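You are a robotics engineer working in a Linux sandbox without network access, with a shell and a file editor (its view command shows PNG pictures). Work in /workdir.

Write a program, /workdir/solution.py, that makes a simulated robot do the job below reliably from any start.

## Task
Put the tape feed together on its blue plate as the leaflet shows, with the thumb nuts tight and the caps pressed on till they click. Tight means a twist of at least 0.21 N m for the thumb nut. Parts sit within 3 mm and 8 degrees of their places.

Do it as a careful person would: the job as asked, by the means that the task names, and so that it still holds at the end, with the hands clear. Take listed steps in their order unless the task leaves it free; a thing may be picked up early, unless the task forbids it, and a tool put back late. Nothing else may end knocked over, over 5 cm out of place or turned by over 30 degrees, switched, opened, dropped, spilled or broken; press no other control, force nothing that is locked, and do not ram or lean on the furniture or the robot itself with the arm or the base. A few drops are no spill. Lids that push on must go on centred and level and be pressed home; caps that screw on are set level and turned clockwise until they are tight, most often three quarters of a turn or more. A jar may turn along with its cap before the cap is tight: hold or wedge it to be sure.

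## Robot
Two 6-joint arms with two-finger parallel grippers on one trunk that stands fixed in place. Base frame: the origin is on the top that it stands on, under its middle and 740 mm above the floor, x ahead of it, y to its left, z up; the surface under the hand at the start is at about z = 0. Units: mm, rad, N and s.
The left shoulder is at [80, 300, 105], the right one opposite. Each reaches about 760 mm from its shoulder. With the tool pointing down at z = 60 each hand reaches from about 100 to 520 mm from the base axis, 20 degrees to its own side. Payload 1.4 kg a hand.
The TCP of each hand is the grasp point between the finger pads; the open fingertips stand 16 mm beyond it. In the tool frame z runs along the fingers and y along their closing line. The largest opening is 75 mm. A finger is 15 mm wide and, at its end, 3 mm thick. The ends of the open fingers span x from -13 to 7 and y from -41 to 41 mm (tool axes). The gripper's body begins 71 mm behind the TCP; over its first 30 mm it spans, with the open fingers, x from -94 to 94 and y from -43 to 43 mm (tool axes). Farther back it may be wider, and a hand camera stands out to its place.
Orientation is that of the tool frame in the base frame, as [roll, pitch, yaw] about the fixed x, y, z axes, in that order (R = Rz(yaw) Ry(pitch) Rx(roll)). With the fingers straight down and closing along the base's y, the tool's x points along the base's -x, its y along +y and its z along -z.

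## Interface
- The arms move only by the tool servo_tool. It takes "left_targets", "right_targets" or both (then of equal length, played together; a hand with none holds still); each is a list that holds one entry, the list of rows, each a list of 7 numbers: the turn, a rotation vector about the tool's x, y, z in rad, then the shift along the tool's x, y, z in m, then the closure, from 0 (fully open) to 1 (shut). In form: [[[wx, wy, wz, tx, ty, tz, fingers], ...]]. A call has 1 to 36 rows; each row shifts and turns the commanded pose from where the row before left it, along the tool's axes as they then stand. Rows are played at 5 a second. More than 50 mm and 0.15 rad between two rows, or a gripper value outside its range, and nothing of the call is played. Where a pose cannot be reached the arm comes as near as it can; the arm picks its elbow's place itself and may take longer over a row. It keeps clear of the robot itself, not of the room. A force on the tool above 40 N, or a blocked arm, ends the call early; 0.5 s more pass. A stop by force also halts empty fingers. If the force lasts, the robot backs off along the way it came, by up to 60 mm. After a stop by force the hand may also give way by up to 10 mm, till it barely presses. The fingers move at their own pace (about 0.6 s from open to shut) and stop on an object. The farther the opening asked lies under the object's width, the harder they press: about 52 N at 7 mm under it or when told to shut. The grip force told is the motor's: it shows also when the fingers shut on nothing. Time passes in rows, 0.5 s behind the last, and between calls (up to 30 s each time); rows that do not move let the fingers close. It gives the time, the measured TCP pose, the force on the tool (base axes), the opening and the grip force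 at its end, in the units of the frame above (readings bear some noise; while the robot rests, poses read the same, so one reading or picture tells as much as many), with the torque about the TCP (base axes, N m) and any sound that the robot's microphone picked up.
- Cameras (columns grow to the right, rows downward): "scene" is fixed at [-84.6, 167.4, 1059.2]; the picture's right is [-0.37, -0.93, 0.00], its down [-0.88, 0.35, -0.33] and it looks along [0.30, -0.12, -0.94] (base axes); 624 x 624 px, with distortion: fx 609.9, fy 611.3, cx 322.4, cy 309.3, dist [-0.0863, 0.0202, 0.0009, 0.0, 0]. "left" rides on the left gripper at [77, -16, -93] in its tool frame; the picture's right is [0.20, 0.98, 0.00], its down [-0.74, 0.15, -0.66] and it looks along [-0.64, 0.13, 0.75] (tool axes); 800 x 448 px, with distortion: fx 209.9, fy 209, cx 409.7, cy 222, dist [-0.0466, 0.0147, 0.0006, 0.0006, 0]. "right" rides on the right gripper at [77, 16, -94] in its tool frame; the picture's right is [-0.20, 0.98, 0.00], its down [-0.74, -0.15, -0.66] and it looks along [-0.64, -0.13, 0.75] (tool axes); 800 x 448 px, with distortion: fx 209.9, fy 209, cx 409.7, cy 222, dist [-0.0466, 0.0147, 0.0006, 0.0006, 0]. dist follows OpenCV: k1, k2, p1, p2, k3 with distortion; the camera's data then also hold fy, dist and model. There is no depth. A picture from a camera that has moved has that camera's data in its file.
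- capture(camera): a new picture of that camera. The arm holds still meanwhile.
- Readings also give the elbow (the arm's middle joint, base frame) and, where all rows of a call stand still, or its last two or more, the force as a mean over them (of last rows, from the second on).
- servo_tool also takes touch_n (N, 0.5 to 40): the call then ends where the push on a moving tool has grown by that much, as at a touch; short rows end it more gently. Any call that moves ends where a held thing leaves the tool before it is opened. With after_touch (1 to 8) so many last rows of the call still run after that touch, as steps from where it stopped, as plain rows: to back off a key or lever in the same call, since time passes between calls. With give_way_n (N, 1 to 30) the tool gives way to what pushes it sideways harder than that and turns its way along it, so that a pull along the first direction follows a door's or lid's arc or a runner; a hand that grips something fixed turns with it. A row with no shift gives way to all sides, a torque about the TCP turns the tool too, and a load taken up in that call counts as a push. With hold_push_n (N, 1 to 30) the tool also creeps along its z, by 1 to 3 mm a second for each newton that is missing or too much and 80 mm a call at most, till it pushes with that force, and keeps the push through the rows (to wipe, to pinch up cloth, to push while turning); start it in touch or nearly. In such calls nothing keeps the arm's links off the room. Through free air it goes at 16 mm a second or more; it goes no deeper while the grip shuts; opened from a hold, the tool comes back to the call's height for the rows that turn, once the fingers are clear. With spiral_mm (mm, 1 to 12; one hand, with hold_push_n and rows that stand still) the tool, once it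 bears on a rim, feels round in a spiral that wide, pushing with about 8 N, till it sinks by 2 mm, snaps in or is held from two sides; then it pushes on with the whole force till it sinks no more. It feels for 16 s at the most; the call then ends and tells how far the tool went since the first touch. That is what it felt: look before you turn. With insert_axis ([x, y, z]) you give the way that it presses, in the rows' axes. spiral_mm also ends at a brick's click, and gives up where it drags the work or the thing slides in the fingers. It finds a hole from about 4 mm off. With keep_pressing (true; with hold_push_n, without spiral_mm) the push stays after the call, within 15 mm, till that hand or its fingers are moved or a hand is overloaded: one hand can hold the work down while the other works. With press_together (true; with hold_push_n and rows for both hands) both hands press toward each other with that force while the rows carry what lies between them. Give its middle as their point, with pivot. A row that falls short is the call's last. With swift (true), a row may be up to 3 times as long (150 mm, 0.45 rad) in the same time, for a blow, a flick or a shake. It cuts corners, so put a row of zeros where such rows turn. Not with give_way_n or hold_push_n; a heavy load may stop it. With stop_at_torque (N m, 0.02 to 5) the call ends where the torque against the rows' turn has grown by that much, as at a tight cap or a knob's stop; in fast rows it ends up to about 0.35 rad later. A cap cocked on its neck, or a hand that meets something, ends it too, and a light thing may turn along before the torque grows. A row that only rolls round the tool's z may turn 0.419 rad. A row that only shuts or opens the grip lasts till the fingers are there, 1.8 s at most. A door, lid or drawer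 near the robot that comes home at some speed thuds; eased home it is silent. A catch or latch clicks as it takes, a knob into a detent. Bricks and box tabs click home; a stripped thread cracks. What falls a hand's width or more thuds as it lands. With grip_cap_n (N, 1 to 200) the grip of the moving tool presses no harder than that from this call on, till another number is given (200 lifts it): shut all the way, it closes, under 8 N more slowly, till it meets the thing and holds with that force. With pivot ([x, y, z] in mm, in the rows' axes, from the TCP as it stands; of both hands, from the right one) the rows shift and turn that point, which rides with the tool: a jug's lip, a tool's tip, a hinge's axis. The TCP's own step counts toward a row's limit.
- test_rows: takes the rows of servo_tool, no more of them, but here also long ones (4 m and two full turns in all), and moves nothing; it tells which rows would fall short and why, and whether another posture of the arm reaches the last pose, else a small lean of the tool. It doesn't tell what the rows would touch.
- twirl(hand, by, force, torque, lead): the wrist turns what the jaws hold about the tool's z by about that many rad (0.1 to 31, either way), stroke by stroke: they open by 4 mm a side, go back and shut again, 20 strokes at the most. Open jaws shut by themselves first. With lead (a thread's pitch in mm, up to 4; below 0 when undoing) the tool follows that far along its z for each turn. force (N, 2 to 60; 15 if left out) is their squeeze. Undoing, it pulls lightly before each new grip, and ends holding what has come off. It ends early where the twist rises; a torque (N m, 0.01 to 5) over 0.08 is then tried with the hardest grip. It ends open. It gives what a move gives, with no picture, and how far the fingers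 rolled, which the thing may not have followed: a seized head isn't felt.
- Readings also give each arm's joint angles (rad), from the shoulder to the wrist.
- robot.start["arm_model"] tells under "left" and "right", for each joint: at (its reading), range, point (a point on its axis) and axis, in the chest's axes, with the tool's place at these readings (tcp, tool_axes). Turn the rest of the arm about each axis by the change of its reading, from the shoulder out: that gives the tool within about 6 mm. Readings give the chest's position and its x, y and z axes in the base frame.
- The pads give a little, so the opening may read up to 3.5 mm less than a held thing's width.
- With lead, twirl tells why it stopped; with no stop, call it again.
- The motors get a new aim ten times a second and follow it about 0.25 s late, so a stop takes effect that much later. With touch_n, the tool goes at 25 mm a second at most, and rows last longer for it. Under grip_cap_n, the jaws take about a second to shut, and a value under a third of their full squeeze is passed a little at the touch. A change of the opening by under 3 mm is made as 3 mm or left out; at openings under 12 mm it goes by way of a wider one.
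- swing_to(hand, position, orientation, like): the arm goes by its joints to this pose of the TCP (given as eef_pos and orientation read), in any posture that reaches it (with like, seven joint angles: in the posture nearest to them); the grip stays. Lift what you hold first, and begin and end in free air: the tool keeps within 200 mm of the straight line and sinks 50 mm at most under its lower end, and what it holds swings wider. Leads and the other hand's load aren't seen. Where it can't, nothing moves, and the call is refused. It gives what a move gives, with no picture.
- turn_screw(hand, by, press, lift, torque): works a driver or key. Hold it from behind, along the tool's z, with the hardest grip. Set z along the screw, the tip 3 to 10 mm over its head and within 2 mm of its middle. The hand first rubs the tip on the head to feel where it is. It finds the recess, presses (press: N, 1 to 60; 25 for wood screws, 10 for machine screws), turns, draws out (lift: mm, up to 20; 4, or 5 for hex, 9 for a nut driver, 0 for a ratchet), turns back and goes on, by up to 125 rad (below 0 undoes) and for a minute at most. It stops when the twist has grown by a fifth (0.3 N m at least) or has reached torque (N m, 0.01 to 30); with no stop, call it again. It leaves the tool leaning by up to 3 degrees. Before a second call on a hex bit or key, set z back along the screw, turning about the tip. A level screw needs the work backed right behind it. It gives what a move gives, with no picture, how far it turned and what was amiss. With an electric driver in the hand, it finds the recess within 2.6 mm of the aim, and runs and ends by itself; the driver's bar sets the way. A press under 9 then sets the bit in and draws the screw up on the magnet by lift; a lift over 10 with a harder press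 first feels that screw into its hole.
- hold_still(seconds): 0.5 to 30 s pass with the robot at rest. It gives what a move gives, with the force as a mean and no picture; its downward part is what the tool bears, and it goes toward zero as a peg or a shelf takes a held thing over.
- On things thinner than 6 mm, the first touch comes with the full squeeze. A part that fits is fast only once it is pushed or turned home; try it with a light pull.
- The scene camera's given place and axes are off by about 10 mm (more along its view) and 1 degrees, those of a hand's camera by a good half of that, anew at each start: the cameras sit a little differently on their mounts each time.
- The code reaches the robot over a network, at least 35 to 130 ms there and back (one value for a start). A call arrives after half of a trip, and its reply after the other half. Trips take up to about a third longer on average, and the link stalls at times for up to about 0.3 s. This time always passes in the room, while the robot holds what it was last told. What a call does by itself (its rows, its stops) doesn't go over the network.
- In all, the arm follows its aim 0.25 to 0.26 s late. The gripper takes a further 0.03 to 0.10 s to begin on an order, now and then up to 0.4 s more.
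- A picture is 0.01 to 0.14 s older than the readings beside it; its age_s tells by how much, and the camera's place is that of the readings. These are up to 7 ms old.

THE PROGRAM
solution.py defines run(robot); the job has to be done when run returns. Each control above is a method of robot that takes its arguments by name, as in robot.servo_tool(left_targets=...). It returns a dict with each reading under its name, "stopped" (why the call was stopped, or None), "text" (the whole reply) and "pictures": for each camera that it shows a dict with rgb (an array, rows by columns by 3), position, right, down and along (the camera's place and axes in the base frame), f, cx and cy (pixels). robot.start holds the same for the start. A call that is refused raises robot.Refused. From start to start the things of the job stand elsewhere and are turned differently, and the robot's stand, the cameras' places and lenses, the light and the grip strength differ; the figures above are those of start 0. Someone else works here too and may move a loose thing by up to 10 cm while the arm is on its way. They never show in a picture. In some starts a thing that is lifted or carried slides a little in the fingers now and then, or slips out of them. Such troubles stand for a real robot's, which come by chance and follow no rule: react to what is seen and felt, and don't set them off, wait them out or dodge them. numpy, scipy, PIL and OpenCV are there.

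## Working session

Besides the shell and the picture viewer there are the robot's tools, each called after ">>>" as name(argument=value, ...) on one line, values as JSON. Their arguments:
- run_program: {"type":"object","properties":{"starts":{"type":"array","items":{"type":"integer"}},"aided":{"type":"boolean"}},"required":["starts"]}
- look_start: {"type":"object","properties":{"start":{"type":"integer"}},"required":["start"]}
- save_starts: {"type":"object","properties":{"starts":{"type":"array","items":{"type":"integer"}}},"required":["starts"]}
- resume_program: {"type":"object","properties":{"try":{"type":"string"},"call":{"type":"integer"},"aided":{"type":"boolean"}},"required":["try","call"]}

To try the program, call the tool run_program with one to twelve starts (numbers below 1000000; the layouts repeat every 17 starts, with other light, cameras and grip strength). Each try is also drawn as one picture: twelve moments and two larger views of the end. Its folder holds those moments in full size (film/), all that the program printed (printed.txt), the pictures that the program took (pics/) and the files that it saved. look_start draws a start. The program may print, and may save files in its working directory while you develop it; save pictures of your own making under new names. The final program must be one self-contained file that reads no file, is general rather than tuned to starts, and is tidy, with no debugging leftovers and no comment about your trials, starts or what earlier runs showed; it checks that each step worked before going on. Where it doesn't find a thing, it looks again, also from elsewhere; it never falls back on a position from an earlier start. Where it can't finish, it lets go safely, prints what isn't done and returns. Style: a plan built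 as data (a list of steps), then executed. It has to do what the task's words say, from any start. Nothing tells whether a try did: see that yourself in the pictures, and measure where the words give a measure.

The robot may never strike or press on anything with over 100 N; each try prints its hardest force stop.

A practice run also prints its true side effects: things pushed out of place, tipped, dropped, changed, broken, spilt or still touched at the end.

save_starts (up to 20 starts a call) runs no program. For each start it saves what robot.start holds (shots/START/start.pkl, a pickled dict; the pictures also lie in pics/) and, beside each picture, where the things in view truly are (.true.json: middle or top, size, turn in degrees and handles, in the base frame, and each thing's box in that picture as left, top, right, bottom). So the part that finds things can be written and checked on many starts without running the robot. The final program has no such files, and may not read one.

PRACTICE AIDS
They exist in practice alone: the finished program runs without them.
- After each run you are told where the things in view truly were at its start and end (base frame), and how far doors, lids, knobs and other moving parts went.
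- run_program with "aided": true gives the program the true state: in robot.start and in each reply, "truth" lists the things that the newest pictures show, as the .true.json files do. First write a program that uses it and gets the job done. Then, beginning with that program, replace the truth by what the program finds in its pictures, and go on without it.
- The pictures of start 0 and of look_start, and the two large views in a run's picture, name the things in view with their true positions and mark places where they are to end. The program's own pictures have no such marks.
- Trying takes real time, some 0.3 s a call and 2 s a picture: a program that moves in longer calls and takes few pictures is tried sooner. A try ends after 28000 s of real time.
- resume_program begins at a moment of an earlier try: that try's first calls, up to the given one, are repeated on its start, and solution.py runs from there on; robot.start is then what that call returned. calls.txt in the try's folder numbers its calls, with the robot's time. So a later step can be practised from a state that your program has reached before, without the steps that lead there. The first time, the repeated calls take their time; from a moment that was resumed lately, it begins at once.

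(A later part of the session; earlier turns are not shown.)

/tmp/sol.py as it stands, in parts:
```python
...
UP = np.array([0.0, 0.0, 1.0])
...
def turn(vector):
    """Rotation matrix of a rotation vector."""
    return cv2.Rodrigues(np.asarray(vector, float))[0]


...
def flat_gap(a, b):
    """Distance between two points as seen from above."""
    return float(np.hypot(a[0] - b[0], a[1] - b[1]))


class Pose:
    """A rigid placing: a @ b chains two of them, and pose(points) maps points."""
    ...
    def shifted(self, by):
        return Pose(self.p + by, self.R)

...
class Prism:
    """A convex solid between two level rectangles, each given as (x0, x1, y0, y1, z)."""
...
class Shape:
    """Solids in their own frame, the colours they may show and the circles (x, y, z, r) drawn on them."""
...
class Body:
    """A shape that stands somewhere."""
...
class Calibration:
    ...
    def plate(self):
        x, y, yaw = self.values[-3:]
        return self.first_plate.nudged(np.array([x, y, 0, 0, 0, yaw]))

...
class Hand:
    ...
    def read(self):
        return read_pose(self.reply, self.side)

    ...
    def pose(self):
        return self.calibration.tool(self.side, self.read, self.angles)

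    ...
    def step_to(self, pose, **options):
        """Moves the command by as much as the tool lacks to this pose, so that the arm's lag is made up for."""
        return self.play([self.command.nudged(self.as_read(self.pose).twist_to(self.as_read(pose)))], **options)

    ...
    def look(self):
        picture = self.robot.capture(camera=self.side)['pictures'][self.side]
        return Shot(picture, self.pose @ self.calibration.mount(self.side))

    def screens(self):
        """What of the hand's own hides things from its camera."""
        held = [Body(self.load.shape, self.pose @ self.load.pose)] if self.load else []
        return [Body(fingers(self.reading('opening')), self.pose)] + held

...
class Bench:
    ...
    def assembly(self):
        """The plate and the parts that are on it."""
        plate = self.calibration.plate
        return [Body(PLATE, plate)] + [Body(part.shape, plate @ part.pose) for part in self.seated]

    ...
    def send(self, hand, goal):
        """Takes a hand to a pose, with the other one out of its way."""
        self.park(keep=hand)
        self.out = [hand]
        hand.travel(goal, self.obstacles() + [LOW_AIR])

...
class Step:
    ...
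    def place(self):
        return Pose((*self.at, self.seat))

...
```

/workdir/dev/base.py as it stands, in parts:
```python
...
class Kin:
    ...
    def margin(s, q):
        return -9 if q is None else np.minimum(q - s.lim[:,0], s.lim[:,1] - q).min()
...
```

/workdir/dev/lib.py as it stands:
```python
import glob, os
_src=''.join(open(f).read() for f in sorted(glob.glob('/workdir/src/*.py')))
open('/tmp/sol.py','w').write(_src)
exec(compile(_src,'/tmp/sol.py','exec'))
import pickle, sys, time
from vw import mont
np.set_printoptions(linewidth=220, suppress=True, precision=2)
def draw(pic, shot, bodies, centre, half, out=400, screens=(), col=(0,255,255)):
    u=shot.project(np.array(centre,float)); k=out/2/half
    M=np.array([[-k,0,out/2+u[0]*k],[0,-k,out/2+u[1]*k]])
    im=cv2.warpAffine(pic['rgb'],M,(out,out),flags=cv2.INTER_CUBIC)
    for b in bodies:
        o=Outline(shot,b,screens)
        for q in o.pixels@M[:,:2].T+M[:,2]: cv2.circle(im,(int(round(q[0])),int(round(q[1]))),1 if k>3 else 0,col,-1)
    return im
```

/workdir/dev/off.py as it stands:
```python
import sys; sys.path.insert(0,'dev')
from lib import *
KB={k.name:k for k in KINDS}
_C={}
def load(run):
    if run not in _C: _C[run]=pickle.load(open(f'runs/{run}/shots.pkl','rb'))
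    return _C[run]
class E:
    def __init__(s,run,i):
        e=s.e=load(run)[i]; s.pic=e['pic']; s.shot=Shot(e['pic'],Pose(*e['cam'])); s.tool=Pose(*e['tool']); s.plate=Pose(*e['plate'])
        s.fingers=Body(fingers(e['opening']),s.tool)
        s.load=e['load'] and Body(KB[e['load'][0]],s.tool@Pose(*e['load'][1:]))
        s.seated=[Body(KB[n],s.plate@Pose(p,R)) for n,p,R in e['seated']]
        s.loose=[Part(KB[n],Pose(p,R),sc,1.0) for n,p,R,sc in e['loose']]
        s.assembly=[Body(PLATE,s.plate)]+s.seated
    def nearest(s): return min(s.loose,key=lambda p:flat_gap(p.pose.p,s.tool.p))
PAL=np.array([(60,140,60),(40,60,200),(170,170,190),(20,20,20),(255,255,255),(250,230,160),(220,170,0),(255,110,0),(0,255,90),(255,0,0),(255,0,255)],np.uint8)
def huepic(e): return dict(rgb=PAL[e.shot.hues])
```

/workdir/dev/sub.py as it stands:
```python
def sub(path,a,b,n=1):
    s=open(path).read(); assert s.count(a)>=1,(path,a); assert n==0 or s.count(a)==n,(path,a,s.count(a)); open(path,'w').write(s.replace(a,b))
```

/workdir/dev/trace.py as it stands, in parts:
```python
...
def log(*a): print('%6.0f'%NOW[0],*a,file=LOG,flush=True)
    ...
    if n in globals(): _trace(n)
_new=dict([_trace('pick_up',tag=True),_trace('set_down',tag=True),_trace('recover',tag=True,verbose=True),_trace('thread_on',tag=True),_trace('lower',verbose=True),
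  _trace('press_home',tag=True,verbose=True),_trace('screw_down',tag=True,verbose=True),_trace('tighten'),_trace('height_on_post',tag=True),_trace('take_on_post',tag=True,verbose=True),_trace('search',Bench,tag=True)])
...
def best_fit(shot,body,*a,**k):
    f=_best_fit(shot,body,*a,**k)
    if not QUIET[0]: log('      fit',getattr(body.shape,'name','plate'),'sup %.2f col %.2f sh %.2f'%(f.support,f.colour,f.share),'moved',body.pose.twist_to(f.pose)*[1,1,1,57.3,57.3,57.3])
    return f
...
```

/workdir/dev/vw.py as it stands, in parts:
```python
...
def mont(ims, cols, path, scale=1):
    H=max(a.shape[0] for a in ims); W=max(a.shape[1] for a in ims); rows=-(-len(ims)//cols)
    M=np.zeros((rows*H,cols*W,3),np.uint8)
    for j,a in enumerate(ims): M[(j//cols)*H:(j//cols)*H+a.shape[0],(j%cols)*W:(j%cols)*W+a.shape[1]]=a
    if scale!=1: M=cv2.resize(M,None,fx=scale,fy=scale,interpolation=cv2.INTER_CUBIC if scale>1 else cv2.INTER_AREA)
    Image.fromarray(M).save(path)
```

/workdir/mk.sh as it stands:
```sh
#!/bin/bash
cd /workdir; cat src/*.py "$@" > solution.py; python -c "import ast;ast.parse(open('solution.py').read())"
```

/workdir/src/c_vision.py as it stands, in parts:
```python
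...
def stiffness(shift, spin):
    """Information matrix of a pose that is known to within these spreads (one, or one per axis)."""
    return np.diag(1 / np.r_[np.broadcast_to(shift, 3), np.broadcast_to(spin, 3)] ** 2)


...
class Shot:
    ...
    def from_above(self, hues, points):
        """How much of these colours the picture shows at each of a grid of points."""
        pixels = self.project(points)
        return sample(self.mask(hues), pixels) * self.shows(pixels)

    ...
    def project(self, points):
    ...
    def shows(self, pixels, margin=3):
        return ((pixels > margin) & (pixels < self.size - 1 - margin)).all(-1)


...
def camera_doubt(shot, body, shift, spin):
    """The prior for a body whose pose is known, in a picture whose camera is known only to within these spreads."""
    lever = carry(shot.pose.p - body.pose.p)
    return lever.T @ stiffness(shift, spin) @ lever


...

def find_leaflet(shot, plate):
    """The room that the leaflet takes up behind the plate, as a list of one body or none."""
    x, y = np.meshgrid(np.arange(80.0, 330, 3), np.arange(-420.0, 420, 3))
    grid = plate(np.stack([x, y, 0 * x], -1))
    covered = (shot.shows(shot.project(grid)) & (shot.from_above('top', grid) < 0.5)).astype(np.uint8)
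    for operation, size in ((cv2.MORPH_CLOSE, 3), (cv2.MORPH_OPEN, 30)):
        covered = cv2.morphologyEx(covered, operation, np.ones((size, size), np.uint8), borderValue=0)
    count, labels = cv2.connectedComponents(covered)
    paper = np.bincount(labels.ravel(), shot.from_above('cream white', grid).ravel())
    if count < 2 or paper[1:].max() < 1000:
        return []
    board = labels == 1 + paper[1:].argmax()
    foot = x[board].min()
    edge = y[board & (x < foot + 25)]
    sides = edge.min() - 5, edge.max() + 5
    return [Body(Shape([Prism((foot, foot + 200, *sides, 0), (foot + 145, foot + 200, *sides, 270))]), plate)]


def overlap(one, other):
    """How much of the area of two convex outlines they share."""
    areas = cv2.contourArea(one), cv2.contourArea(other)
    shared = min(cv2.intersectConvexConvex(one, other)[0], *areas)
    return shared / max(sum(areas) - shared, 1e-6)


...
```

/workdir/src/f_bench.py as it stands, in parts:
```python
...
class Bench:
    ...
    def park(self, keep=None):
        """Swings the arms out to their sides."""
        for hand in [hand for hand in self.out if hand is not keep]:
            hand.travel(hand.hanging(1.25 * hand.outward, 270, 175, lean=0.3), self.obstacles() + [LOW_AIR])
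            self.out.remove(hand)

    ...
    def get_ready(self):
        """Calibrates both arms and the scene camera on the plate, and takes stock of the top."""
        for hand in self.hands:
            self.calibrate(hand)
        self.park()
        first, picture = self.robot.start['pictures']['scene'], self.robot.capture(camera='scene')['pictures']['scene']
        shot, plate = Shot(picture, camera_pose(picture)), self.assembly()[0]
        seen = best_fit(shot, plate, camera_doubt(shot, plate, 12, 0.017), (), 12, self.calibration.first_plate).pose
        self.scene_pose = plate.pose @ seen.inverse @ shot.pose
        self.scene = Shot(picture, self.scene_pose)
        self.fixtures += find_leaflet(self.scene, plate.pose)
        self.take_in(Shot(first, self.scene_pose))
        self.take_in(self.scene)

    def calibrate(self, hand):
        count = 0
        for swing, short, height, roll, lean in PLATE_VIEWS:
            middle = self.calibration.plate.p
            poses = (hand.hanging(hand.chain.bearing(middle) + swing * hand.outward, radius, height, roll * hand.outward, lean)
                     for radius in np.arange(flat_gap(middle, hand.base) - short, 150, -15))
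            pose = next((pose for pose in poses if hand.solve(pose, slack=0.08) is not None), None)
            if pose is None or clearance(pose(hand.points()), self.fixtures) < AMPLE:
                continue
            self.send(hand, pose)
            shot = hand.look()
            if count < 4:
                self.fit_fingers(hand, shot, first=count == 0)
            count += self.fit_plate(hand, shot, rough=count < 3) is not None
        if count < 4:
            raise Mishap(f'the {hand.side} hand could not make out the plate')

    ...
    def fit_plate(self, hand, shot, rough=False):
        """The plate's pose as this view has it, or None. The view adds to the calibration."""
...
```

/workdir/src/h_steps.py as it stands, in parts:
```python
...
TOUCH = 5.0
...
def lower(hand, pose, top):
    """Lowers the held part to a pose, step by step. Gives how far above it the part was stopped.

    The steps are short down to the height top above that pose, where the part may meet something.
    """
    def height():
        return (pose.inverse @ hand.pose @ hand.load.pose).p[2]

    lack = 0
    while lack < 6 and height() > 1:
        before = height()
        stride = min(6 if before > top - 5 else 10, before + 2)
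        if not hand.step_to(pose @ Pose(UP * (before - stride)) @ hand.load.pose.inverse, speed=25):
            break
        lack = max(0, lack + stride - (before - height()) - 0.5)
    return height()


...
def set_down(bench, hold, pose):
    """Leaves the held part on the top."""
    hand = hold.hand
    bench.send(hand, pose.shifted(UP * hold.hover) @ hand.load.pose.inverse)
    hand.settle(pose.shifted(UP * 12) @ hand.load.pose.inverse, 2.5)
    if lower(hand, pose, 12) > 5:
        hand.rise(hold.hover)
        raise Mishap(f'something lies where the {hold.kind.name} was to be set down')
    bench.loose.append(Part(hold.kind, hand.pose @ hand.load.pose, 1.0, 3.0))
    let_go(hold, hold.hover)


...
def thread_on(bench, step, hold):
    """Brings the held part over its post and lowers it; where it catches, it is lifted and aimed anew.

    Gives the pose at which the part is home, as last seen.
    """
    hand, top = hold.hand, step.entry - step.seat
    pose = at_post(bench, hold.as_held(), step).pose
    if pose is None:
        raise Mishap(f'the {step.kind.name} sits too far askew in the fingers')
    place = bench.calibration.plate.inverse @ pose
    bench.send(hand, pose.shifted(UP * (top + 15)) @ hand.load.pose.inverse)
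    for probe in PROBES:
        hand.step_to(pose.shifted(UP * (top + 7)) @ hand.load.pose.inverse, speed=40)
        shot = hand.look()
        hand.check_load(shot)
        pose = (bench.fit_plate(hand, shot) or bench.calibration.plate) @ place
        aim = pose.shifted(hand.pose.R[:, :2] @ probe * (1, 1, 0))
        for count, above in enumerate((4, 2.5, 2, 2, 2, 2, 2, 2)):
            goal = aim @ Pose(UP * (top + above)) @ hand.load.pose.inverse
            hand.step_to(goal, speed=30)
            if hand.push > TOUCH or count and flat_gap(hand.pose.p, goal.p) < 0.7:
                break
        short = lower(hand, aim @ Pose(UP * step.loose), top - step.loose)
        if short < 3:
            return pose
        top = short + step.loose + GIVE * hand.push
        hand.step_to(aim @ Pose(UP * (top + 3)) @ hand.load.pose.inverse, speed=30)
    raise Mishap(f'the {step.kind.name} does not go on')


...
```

>>> run_program(starts=[1,2])

```text
start 1: the program ran to its end; ended at 385 s after 438 calls; force stops 0; side effects: none; picture: runs/022_start1/film.png
truly, at the start (base frame, mm): brake washer middle [212.0, 48.0, 4.0], turned 107.0 degrees; reel platter middle [175.0, 294.0, 12.0], turned 14.0 degrees; small tape reel middle [481.0, 192.0, 10.0], turned -105.0 degrees; keeper disc middle [389.0, 337.0, 8.0], turned 126.0 degrees; roller bush middle [292.0, -199.0, 5.0], turned 5.0 degrees; roller bush middle [357.0, -321.0, 5.0], turned 95.0 degrees; drive roller middle [489.0, -126.0, 11.0], turned 115.0 degrees; pinch roller middle [221.0, -284.0, 11.0], turned -52.0 degrees; roller bridge middle [540.0, -316.0, 5.0], turned -130.0 degrees; guide roller middle [118.0, 36.0, 12.0], turned -12.0 degrees; guide roller middle [437.0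, -205.0, 12.0], turned -166.0 degrees; tape guide middle [238.0, -102.0, 20.0], turned 52.0 degrees; thumb nut middle [280.0, 359.0, 8.0], turned -15.0 degrees; thumb nut middle [142.0, -87.0, 8.0], turned -178.0 degrees; thumb nut middle [155.0, -176.0, 8.0], turned -5.0 degrees; post cap middle [113.0, -38.0, 8.0], turned 72.0 degrees
truly, at the end (base frame, mm): brake washer middle [212.0, 48.0, 4.0], turned 107.0 degrees; reel platter middle [175.0, 294.0, 12.0], turned 14.0 degrees; small tape reel middle [481.0, 192.0, 10.0], turned -105.0 degrees; keeper disc middle [389.0, 337.0, 8.0], turned 126.0 degrees; roller bush middle [292.0, -199.0, 5.0], turned 5.0 degrees; roller bush middle [357.0, -321.0, 5.0], turned 95.0 degrees; drive roller middle [489.0, -126.0, 11.0], turned 115.0 degrees; pinch roller middle [221.0, -284.0, 11.0], turned -52.0 degrees; roller bridge middle [540.0, -316.0, 5.0], turned -130.0 degrees; guide roller middle [118.0, 36.0, 12.0], turned -12.0 degrees; guide roller middle [437.0, -205.0, 12.0], turned -166.0 degrees; tape guide middle [238.0, -102.0, 20.0], turned 52.0 degrees; thumb nut middle [280.0, 359.0, 8.0], turned -15.0 degrees; thumb nut middle [142.0, -87.0, 8.0], turned -178.0 degrees; thumb nut middle [155.0, -176.0, 8.0], turned -5.0 degrees; post cap middle [113.0, -38.0, 8.0], turned 72.0 degrees

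start 2: the program ran to its end; ended at 415 s after 474 calls; force stops 0; side effects: none; picture: runs/022_start2/film.png
truly, at the start (base frame, mm): brake washer middle [439.0, 169.0, 4.0], turned 73.0 degrees; reel platter middle [353.0, 130.0, 12.0], turned 9.0 degrees; small tape reel middle [472.0, 95.0, 10.0], turned -8.0 degrees; keeper disc middle [178.0, 56.0, 8.0], turned -41.0 degrees; roller bush middle [261.0, -172.0, 5.0], turned 165.0 degrees; roller bush middle [478.0, -259.0, 5.0], turned 17.0 degrees; drive roller middle [404.0, -323.0, 11.0], turned 88.0 degrees; pinch roller middle [397.0, -408.0, 11.0], turned -5.0 degrees; roller bridge middle [109.0, -130.0, 5.0], turned -127.0 degrees; guide roller middle [480.0, -169.0, 12.0], turned 54.0 degrees; guide roller middle [480.0, -49.0, 12.0], turned -50.0 degrees; tape guide middle [164.0, -244.0, 20.0], turned -101.0 degrees; thumb nut middle [172.0, -25.0, 8.0], turned -82.0 degrees; thumb nut middle [231.0, -109.0, 8.0], turned -49.0 degrees; thumb nut middle [123.0, 145.0, 8.0], turned 141.0 degrees; post cap middle [315.0, -322.0, 8.0], turned -149.0 degrees
truly, at the end (base frame, mm): brake washer middle [439.0, 169.0, 4.0], turned 73.0 degrees; reel platter middle [353.0, 130.0, 12.0], turned 9.0 degrees; small tape reel middle [472.0, 95.0, 10.0], turned -8.0 degrees; keeper disc middle [178.0, 56.0, 8.0], turned -41.0 degrees; roller bush middle [261.0, -172.0, 5.0], turned 165.0 degrees; roller bush middle [478.0, -259.0, 5.0], turned 17.0 degrees; drive roller middle [404.0, -323.0, 11.0], turned 88.0 degrees; pinch roller middle [397.0, -408.0, 11.0], turned -5.0 degrees; roller bridge middle [109.0, -130.0, 5.0], turned -127.0 degrees; guide roller middle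 [480.0, -169.0, 12.0], turned 54.0 degrees; guide roller middle [480.0, -49.0, 12.0], turned -50.0 degrees; tape guide middle [164.0, -244.0, 20.0], turned -101.0 degrees; thumb nut middle [172.0, -25.0, 8.0], turned -82.0 degrees; thumb nut middle [231.0, -109.0, 8.0], turned -49.0 degrees; thumb nut middle [123.0, 145.0, 8.0], turned 141.0 degrees; post cap middle [315.0, -322.0, 8.0], turned -149.0 degrees
```

```bash
cd /workdir; cat > dev/t24.py <<'E'
import pickle,numpy as np,glob,sys,collections
np.set_printoptions(linewidth=220,suppress=True,precision=1)
R=collections.defaultdict(list)
for d in sorted(glob.glob(f'runs/{sys.argv[1]}*/e5.pkl')):
    out=pickle.load(open(d,'rb'))
    for n,s,E in out:
        E=np.array(E); 
        if n in (1,4) and len(R[s])%2==0 and len(sys.argv)>2: print(n,s,' '.join('(%.1f %.1f %.0f)'%tuple(e) for e in E))
        k=np.argmax(E[:,2]<0) if (E[:,2]<0).any() else len(E)-1
        t=np.clip(E[k-1,2]/(E[k-1,2]-E[k,2]),0,1); R[s].append(np.r_[E[k-1,:2]*(1-t)+E[k,:2]*t,len(E)])
for s,v in R.items():
    v=np.array(v); r=np.hypot(*v[:,:2].T); print(s,len(v),'mean',v[:,:2].mean(0),'sd',v[:,:2].std(0).round(2),'<0.7: %.2f <1: %.2f <1.5: %.2f'%((r<0.7).mean(),(r<1).mean(),(r<1.5).mean()),'calls %.1f'%v[:,2].mean())
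E
python dev/t24.py 022 v
```

```text
1 old (0.3 -0.1 10) (-0.5 -0.2 2) (1.2 0.8 2) (0.2 0.1 2) (-0.4 0.2 -1)
1 steady2 (-0.3 -0.3 9) (-1.1 0.1 9) (0.6 -0.0 7) (1.0 0.5 6) (1.0 -0.7 3) (-1.3 -0.3 -1) (-0.4 -0.0 -4)
1 half2 (-1.2 -0.0 12) (-4.7 0.4 8) (-2.6 -0.5 6) (-1.3 -0.2 4) (-0.6 0.2 1) (0.3 0.1 0) (-0.1 -0.5 -2) (-0.5 1.0 -4)
1 steady3 (-2.8 -0.4 10) (-3.6 0.3 8) (-0.1 -0.4 5) (-0.5 0.9 -0) (0.5 0.1 -3)
4 old (-1.5 -0.4 9) (-0.3 0.2 4) (-0.1 0.1 1) (0.2 0.1 1)
4 steady2 (-1.6 -1.3 11) (-1.3 -0.0 8) (-3.2 -0.6 5) (-0.4 -0.3 2) (1.2 -0.1 1) (0.1 0.2 -1) (-0.6 0.6 -2)
4 half2 (-3.0 -0.6 10) (0.1 0.1 8) (1.4 0.2 7) (0.4 0.4 3) (0.6 0.3 -0) (-0.2 0.2 -2)
4 steady3 (-0.1 0.5 12) (0.0 -0.6 7) (-1.6 -0.4 3) (0.4 -0.1 3) (-0.1 0.6 -0) (0.6 -0.6 -3)
1 old (1.1 -0.5 10) (-0.5 -1.0 4) (0.6 0.9 4) (0.4 -0.0 2) (-0.2 -0.8 0)
1 steady2 (-0.3 -0.7 12) (-0.6 0.2 11) (-2.2 1.1 9) (-1.1 0.1 6) (0.8 0.2 3) (0.5 -0.0 1) (-0.1 -0.4 -1) (-0.7 0.1 -3)
1 half2 (-3.4 -0.9 10) (-0.1 1.9 6) (0.7 -0.0 3) (0.3 0.2 -0) (0.4 -0.1 -1) (1.0 0.9 -2)
1 steady3 (-1.4 -0.1 10) (-2.3 -0.1 9) (-0.6 -0.4 7) (-0.4 0.4 4) (-0.2 0.4 -0) (-0.6 -0.5 -5)
4 old (-3.2 0.8 8) (-0.8 -0.8 5) (0.7 -0.4 3) (0.2 -0.1 1) (-0.3 -0.2 -2)
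4 steady2 (-1.5 -1.5 9) (0.7 -0.0 7) (-0.4 -0.0 2) (1.0 0.6 1) (0.5 0.3 -1) (1.0 -0.2 -3)
4 half2 (-1.7 0.4 11) (-3.7 -0.1 9) (-2.0 0.4 7) (-1.8 0.2 4) (-0.8 -0.5 3) (0.2 0.0 2) (-0.5 -0.1 -0) (0.5 -0.2 -2) (-0.7 -0.1 -4)
4 steady3 (-1.3 -0.0 9) (0.7 0.4 6) (-0.3 0.8 2) (-0.8 0.3 -2) (-0.2 -0.4 -5)
old 28 mean [-0.5  0.1] sd [0.7 0.4] <0.7: 0.54 <1: 0.71 <1.5: 0.86 calls 5.8
steady2 28 mean [ 0.1 -0.1] sd [0.4 0.4] <0.7: 0.75 <1: 0.93 <1.5: 1.00 calls 7.5
half2 28 mean [0.1 0. ] sd [0.5 0.4] <0.7: 0.71 <1: 0.86 <1.5: 1.00 calls 7.7
steady3 28 mean [-0.   0.1] sd [0.6 0.4] <0.7: 0.71 <1: 0.86 <1.5: 0.93 calls 5.4
```

```bash
cd /workdir; cat > /tmp/e1.py <<'E'
import sys; sys.path.insert(0,'dev')
from sub import sub
p='src/h_steps.py'
sub(p,"""    The steps are short down to the height top above that pose, where the part may meet something.
""","""    Round the height top above that pose, where the part may meet something, short steps keep it true.
""")
sub(p,"""    while lack < 6 and height() > 1:
        before = height()
        stride = min(6 if before > top - 5 else 10, before + 2)
""","""    while lack < 6 and hand.push < 14 and height() > 1:
        before = height()
        stride = 2 if before > top - 2 else min(8, before + 2)
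""")
sub(p,"""        hand.step_to(pose.shifted(UP * (top + 7)) @ hand.load.pose.inverse, speed=40)
""","""        hand.step_to(pose.shifted(UP * (top + 11)) @ hand.load.pose.inverse, speed=40)
""")
sub(p,"""        for count, above in enumerate((4, 2.5, 2, 2, 2, 2, 2, 2)):
            goal = aim @ Pose(UP * (top + above)) @ hand.load.pose.inverse
            hand.step_to(goal, speed=30)
            if hand.push > TOUCH or count and flat_gap(hand.pose.p, goal.p) < 0.7:
                break
""","")
sub(p,"""    bench.send(hand, pose.shifted(UP * (top + 15)) @ hand.load.pose.inverse)""","""    bench.send(hand, pose.shifted(UP * (top + 16)) @ hand.load.pose.inverse)""")
sub(p,"if lower(hand, pose, 12) > 5:","if lower(hand, pose, 4) > 5:")
E
python /tmp/e1.py; sed -n '/^def set_down/,/^def recover/p;/^def thread_on/,/^def leave_loose/p' src/h_steps.py
```

```text
def set_down(bench, hold, pose):
    """Leaves the held part on the top."""
    hand = hold.hand
    bench.send(hand, pose.shifted(UP * hold.hover) @ hand.load.pose.inverse)
    hand.settle(pose.shifted(UP * 12) @ hand.load.pose.inverse, 2.5)
    if lower(hand, pose, 4) > 5:
        hand.rise(hold.hover)
        raise Mishap(f'something lies where the {hold.kind.name} was to be set down')
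    bench.loose.append(Part(hold.kind, hand.pose @ hand.load.pose, 1.0, 3.0))
    let_go(hold, hold.hover)


def recover(bench, hold, pose):
def thread_on(bench, step, hold):
    """Brings the held part over its post and lowers it; where it catches, it is lifted and aimed anew.

    Gives the pose at which the part is home, as last seen.
    """
    hand, top = hold.hand, step.entry - step.seat
    pose = at_post(bench, hold.as_held(), step).pose
    if pose is None:
        raise Mishap(f'the {step.kind.name} sits too far askew in the fingers')
    place = bench.calibration.plate.inverse @ pose
    bench.send(hand, pose.shifted(UP * (top + 16)) @ hand.load.pose.inverse)
    for probe in PROBES:
        hand.step_to(pose.shifted(UP * (top + 11)) @ hand.load.pose.inverse, speed=40)
        shot = hand.look()
        hand.check_load(shot)
        pose = (bench.fit_plate(hand, shot) or bench.calibration.plate) @ place
        aim = pose.shifted(hand.pose.R[:, :2] @ probe * (1, 1, 0))
        short = lower(hand, aim @ Pose(UP * step.loose), top - step.loose)
        if short < 3:
            return pose
        top = short + step.loose + GIVE * hand.push
        hand.step_to(aim @ Pose(UP * (top + 3)) @ hand.load.pose.inverse, speed=30)
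    raise Mishap(f'the {step.kind.name} does not go on')


def leave_loose(bench, hold, pose):
```

```bash
cd /workdir; cat > dev/t25.py <<'E'
import sys,glob; sys.path.insert(0,'dev')
from off import *
import off,json
ims=[]
for d in sorted(glob.glob('runs/02[01]*/shots.pkl')):
    run=d.split('/')[1]; L=load(run); c=pickle.load(open(f'runs/{run}/cal.pkl','rb'))
    es=[E(run,i) for i,e in enumerate(L) if e['tag']=='cal']; plate=E(run,len(es)).plate
    x, y = np.meshgrid(np.arange(80.0, 330, 3), np.arange(-420.0, 420, 3))
    G=np.stack([x, y, 0 * x], -1); bare=0; paper=0; shown=0
    for e in es[1:11]+es[12:]:
        g=e.plate(G); bare=bare+e.shot.from_above('top',g); paper=paper+e.shot.from_above('cream white',g); shown=shown+e.shot.shows(e.shot.project(g))
    im=np.dstack([paper,bare,0*bare+shown/3])*20
    ims.append(cv2.resize(np.clip(im,0,255).astype(np.uint8).transpose(1,0,2)[::-1,::-1],None,fx=1.9,fy=1.9))
    off._C.clear()
mont(ims,3,'v/a.png')
E
python dev/t25.py; grep -n "def mont" -A8 dev/lib.py
```

```text
(no output)
```

View /workdir/v/a.png

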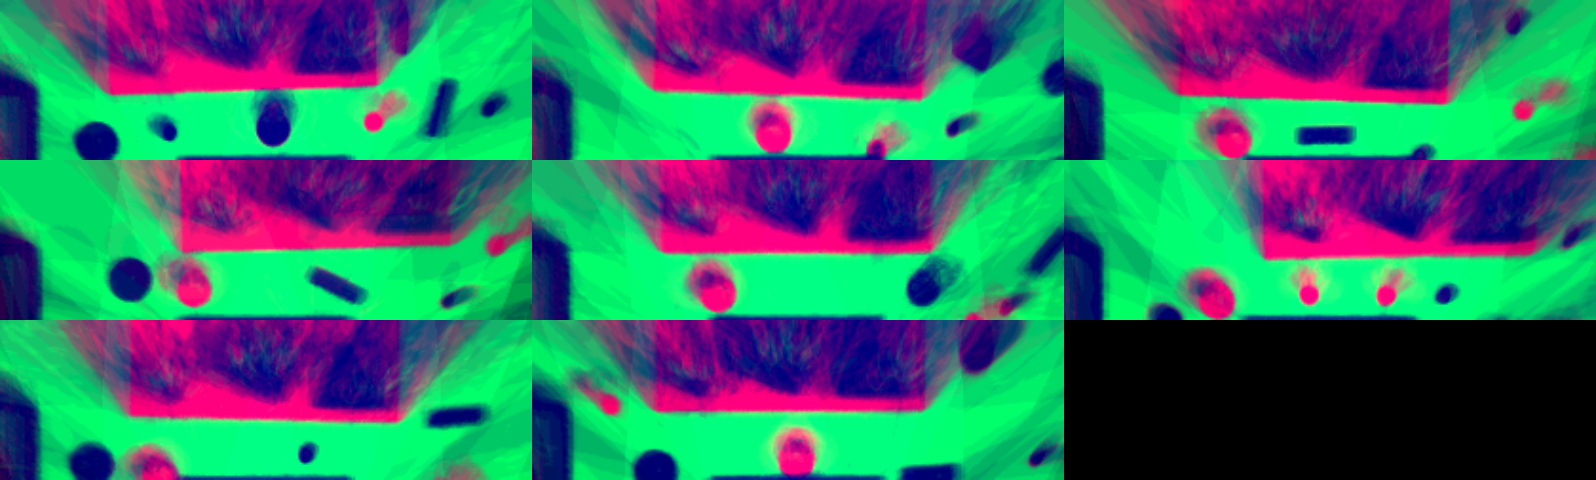

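```bash
cd /workdir; cat > /tmp/e1.py <<'E'
import sys,re; sys.path.insert(0,'dev')
from sub import sub
p='src/c_vision.py'
s=open(p).read()
a=s.index('def find_leaflet'); b=s.index('def overlap')
s=s[:a]+'''BEHIND = np.mgrid[80:330:3, -420:420:3, 0:1][..., 0].T.astype(float)


def look_behind(shot, plate):
    """Where behind the plate a picture shows the bare top, and where paper."""
    return np.array([shot.from_above(hues, plate(BEHIND)) for hues in ('top', 'cream white')])


def find_leaflet(bare, paper, plate):
    """The room that the leaflet takes up, as a list of one body or none, from many looks behind the plate."""
    covered = (bare < 0.25 * paper + 1.5).astype(np.uint8)
    for operation, size in ((cv2.MORPH_CLOSE, 3), (cv2.MORPH_OPEN, 30)):
        covered = cv2.morphologyEx(covered, operation, np.ones((size, size), np.uint8), borderValue=0)
    count, labels = cv2.connectedComponents(covered)
    amounts = np.bincount(labels.ravel(), paper.ravel())[1:]
    if count < 2 or amounts.max() < 3000:
        return []
    x, y, _ = BEHIND[labels == 1 + amounts.argmax()].T
    foot = x.min()
    sides = y[x < foot + 30].min() - 5, y[x < foot + 30].max() + 5
    return [Body(Shape([Prism((foot, foot + 200, *sides, 0), (foot + 145, foot + 200, *sides, 270))]), plate)]


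'''+s[b:]
open(p,'w').write(s)
p='src/f_bench.py'
sub(p,"""        for hand in self.hands:
            self.calibrate(hand)
        self.park()
""","""        bare, paper = sum(look_behind(shot, self.calibration.plate) for hand in self.hands for shot in self.calibrate(hand))
        self.fixtures += find_leaflet(bare, paper, self.calibration.plate)
        self.park()
""")
sub(p,"""        self.fixtures += find_leaflet(self.scene, plate.pose)
""","")
sub(p,"""    def calibrate(self, hand):
        count = 0
""","""    def calibrate(self, hand):
        """Looks at the plate from many sides, and yields each view that shows it."""
        count = 0
""")
sub(p,"""            count += self.fit_plate(hand, shot, rough=count < 3) is not None
""","""            if self.fit_plate(hand, shot, rough=count < 3):
                count += 1
                yield shot
""")
E
python /tmp/e1.py; ./mk.sh; cat > dev/t25.py <<'E'
import sys,glob; sys.path.insert(0,'dev')
from off import *
import off,json
for d in sorted(glob.glob('runs/02[01]*/shots.pkl')+glob.glob('runs/016*/shots.pkl')):
    run=d.split('/')[1]; L=load(run)
    es=[E(run,i) for i,e in enumerate(L) if e['tag']=='cal']; plate=E(run,len(es)).plate
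    n=len(es)//2
    b,p=sum(look_behind(e.shot,e.plate) for e in es[1:n]+es[n+1:])
    lf=find_leaflet(b,p,plate); print(run,len(es),lf and lf[0].shape.bounds)
    off._C.clear()
E
python dev/t25.py; head -7 dev/lib.py
```

```text
import glob, os
_src=''.join(open(f).read() for f in sorted(glob.glob('/workdir/src/*.py')))
open('/tmp/sol.py','w').write(_src)
exec(compile(_src,'/tmp/sol.py','exec'))
import pickle, sys, time
from vw import mont
np.set_printoptions(linewidth=220, suppress=True, precision=2)  File "/tmp/e1.py", line 43
    ""","""    def calibrate(self, hand):
        ^^^^^^^^^^^^^^^^^^^^^^^^^^^^^^^^^
SyntaxError: invalid syntax. Perhaps you forgot a comma?
Traceback (most recent call last):
  File "/workdir/dev/t25.py", line 8, in <module>
    b,p=sum(look_behind(e.shot,e.plate) for e in es[1:n]+es[n+1:])
        ~~~^^^^^^^^^^^^^^^^^^^^^^^^^^^^^^^^^^^^^^^^^^^^^^^^^^^^^^^
  File "/workdir/dev/t25.py", line 8, in <genexpr>
    b,p=sum(look_behind(e.shot,e.plate) for e in es[1:n]+es[n+1:])
            ^^^^^^^^^^^
NameError: name 'look_behind' is not defined
```

```bash
cd /workdir; python - <<'E'
s=open('/tmp/e1.py').read()
s=s.replace('''        """Looks at the plate from many sides, and yields each view that shows it."""''','''        \\"\\"\\"Looks at the plate from many sides, and yields each view that shows it.\\"\\"\\"''')
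open('/tmp/e1.py','w').write(s)
E
python /tmp/e1.py; ./mk.sh; python dev/t25.py
```

```text
016_start0 16 (array([ 188., -194.,    0.]), array([388., 176., 270.]))
016_start3 16 (array([ 185., -218.,    0.]), array([385., 161., 270.]))
020_start10 22 (array([ 188., -176.,    0.]), array([388., 257., 270.]))
020_start11 22 (array([ 182., -203.,    0.]), array([382., 179., 270.]))
020_start12 21 (array([ 173., -188.,    0.]), array([373., 248., 270.]))
020_start4 21 (array([ 191., -290.,    0.]), array([391., 140., 270.]))
021_start1 22 (array([ 188., -212.,    0.]), array([388., 179., 270.]))
021_start2 22 (array([ 182., -155.,    0.]), array([382.,  47., 270.]))
021_start5 22 (array([ 176., -209.,    0.]), array([376., 221., 270.]))
021_start6 22 (array([191.,  16.,   0.]), array([391., 230., 270.]))
```

```bash
cd /workdir; cat > /tmp/e1.py <<'E'
p='src/c_vision.py'
s=open(p).read()
a=s.index("    covered = (bare <"); b=s.index("    return [Body(Shape([Prism((foot")
s=s[:a]+'''    margin = cv2.morphologyEx((paper > 2 * bare + 2).astype(np.uint8), cv2.MORPH_OPEN, np.ones((40, 2), np.uint8))
    if not margin.any():
        return []
    x, y, _ = BEHIND[margin > 0].T
    foot = x.min()
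    sides = y[x < foot + 30].min() - 5, y[x < foot + 30].max() + 5
'''+s[b:]
open(p,'w').write(s)
E
python /tmp/e1.py; python dev/t25.py
```

```text
016_start0 16 (array([ 188., -227.,    0.]), array([388., 236., 270.]))
016_start3 16 (array([ 188., -224.,    0.]), array([388., 236., 270.]))
020_start10 22 (array([ 191., -182.,    0.]), array([391., 260., 270.]))
020_start11 22 (array([ 182., -203.,    0.]), array([382., 239., 270.]))
020_start12 21 (array([ 173., -188.,    0.]), array([373., 248., 270.]))
020_start4 21 (array([ 194., -299.,    0.]), array([394., 140., 270.]))
021_start1 22 (array([ 188., -215.,    0.]), array([388., 227., 270.]))
021_start2 22 (array([ 182., -329.,    0.]), array([382., 113., 270.]))
021_start5 22 (array([ 176., -218.,    0.]), array([376., 224., 270.]))
021_start6 22 (array([ 191., -203.,    0.]), array([391., 233., 270.]))
```

```bash
cd /workdir; cat >> dev/trace.py <<'E'
_thread_on2=thread_on
def thread_on(bench,step,hold):
    pose=_thread_on2(bench,step,hold); hand=hold.hand
    if BIAS:
        TAG[0]+=':bias'; shot=hand.look(); TAG[0]=TAG[0][:-5]; QUIET[0]+=1
        tool=hand.pose; axes = np.kron(np.eye(2), tool.R); prior = axes @ stiffness([4, 1, 0.05 if step.kind.soft else 3], [0.015, 0.04, 0.03]) @ axes.T
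        part=Body(step.kind,tool@hand.load.pose); plate,*parts=bench.assembly()
        f=best_fit(shot,part,prior,hand.screens()[:1],6); g=best_fit(shot,plate,camera_doubt(shot,plate,2.5,0.01),hand.screens()+parts+bench.loose)
        QUIET[0]-=1
        Y=turn(UP*tool.yaw); d=lambda p: ((p.p-g.pose(step.place.p))@Y)
        log('   bias',step.kind.name.replace(' ','_'),hand.side,'%.2f %.2f %.2f'%tuple(d(part.pose)),'refit %.2f %.2f %.2f'%tuple(d(f.pose)),'sup %.2f %.2f'%(f.support,g.support))
    return pose
BIAS=True
E
sed -i "s/_trace('lower',verbose=True)/_trace('lower')/" dev/trace.py; ./mk.sh dev/trace.py
```

```text
(no output)
```

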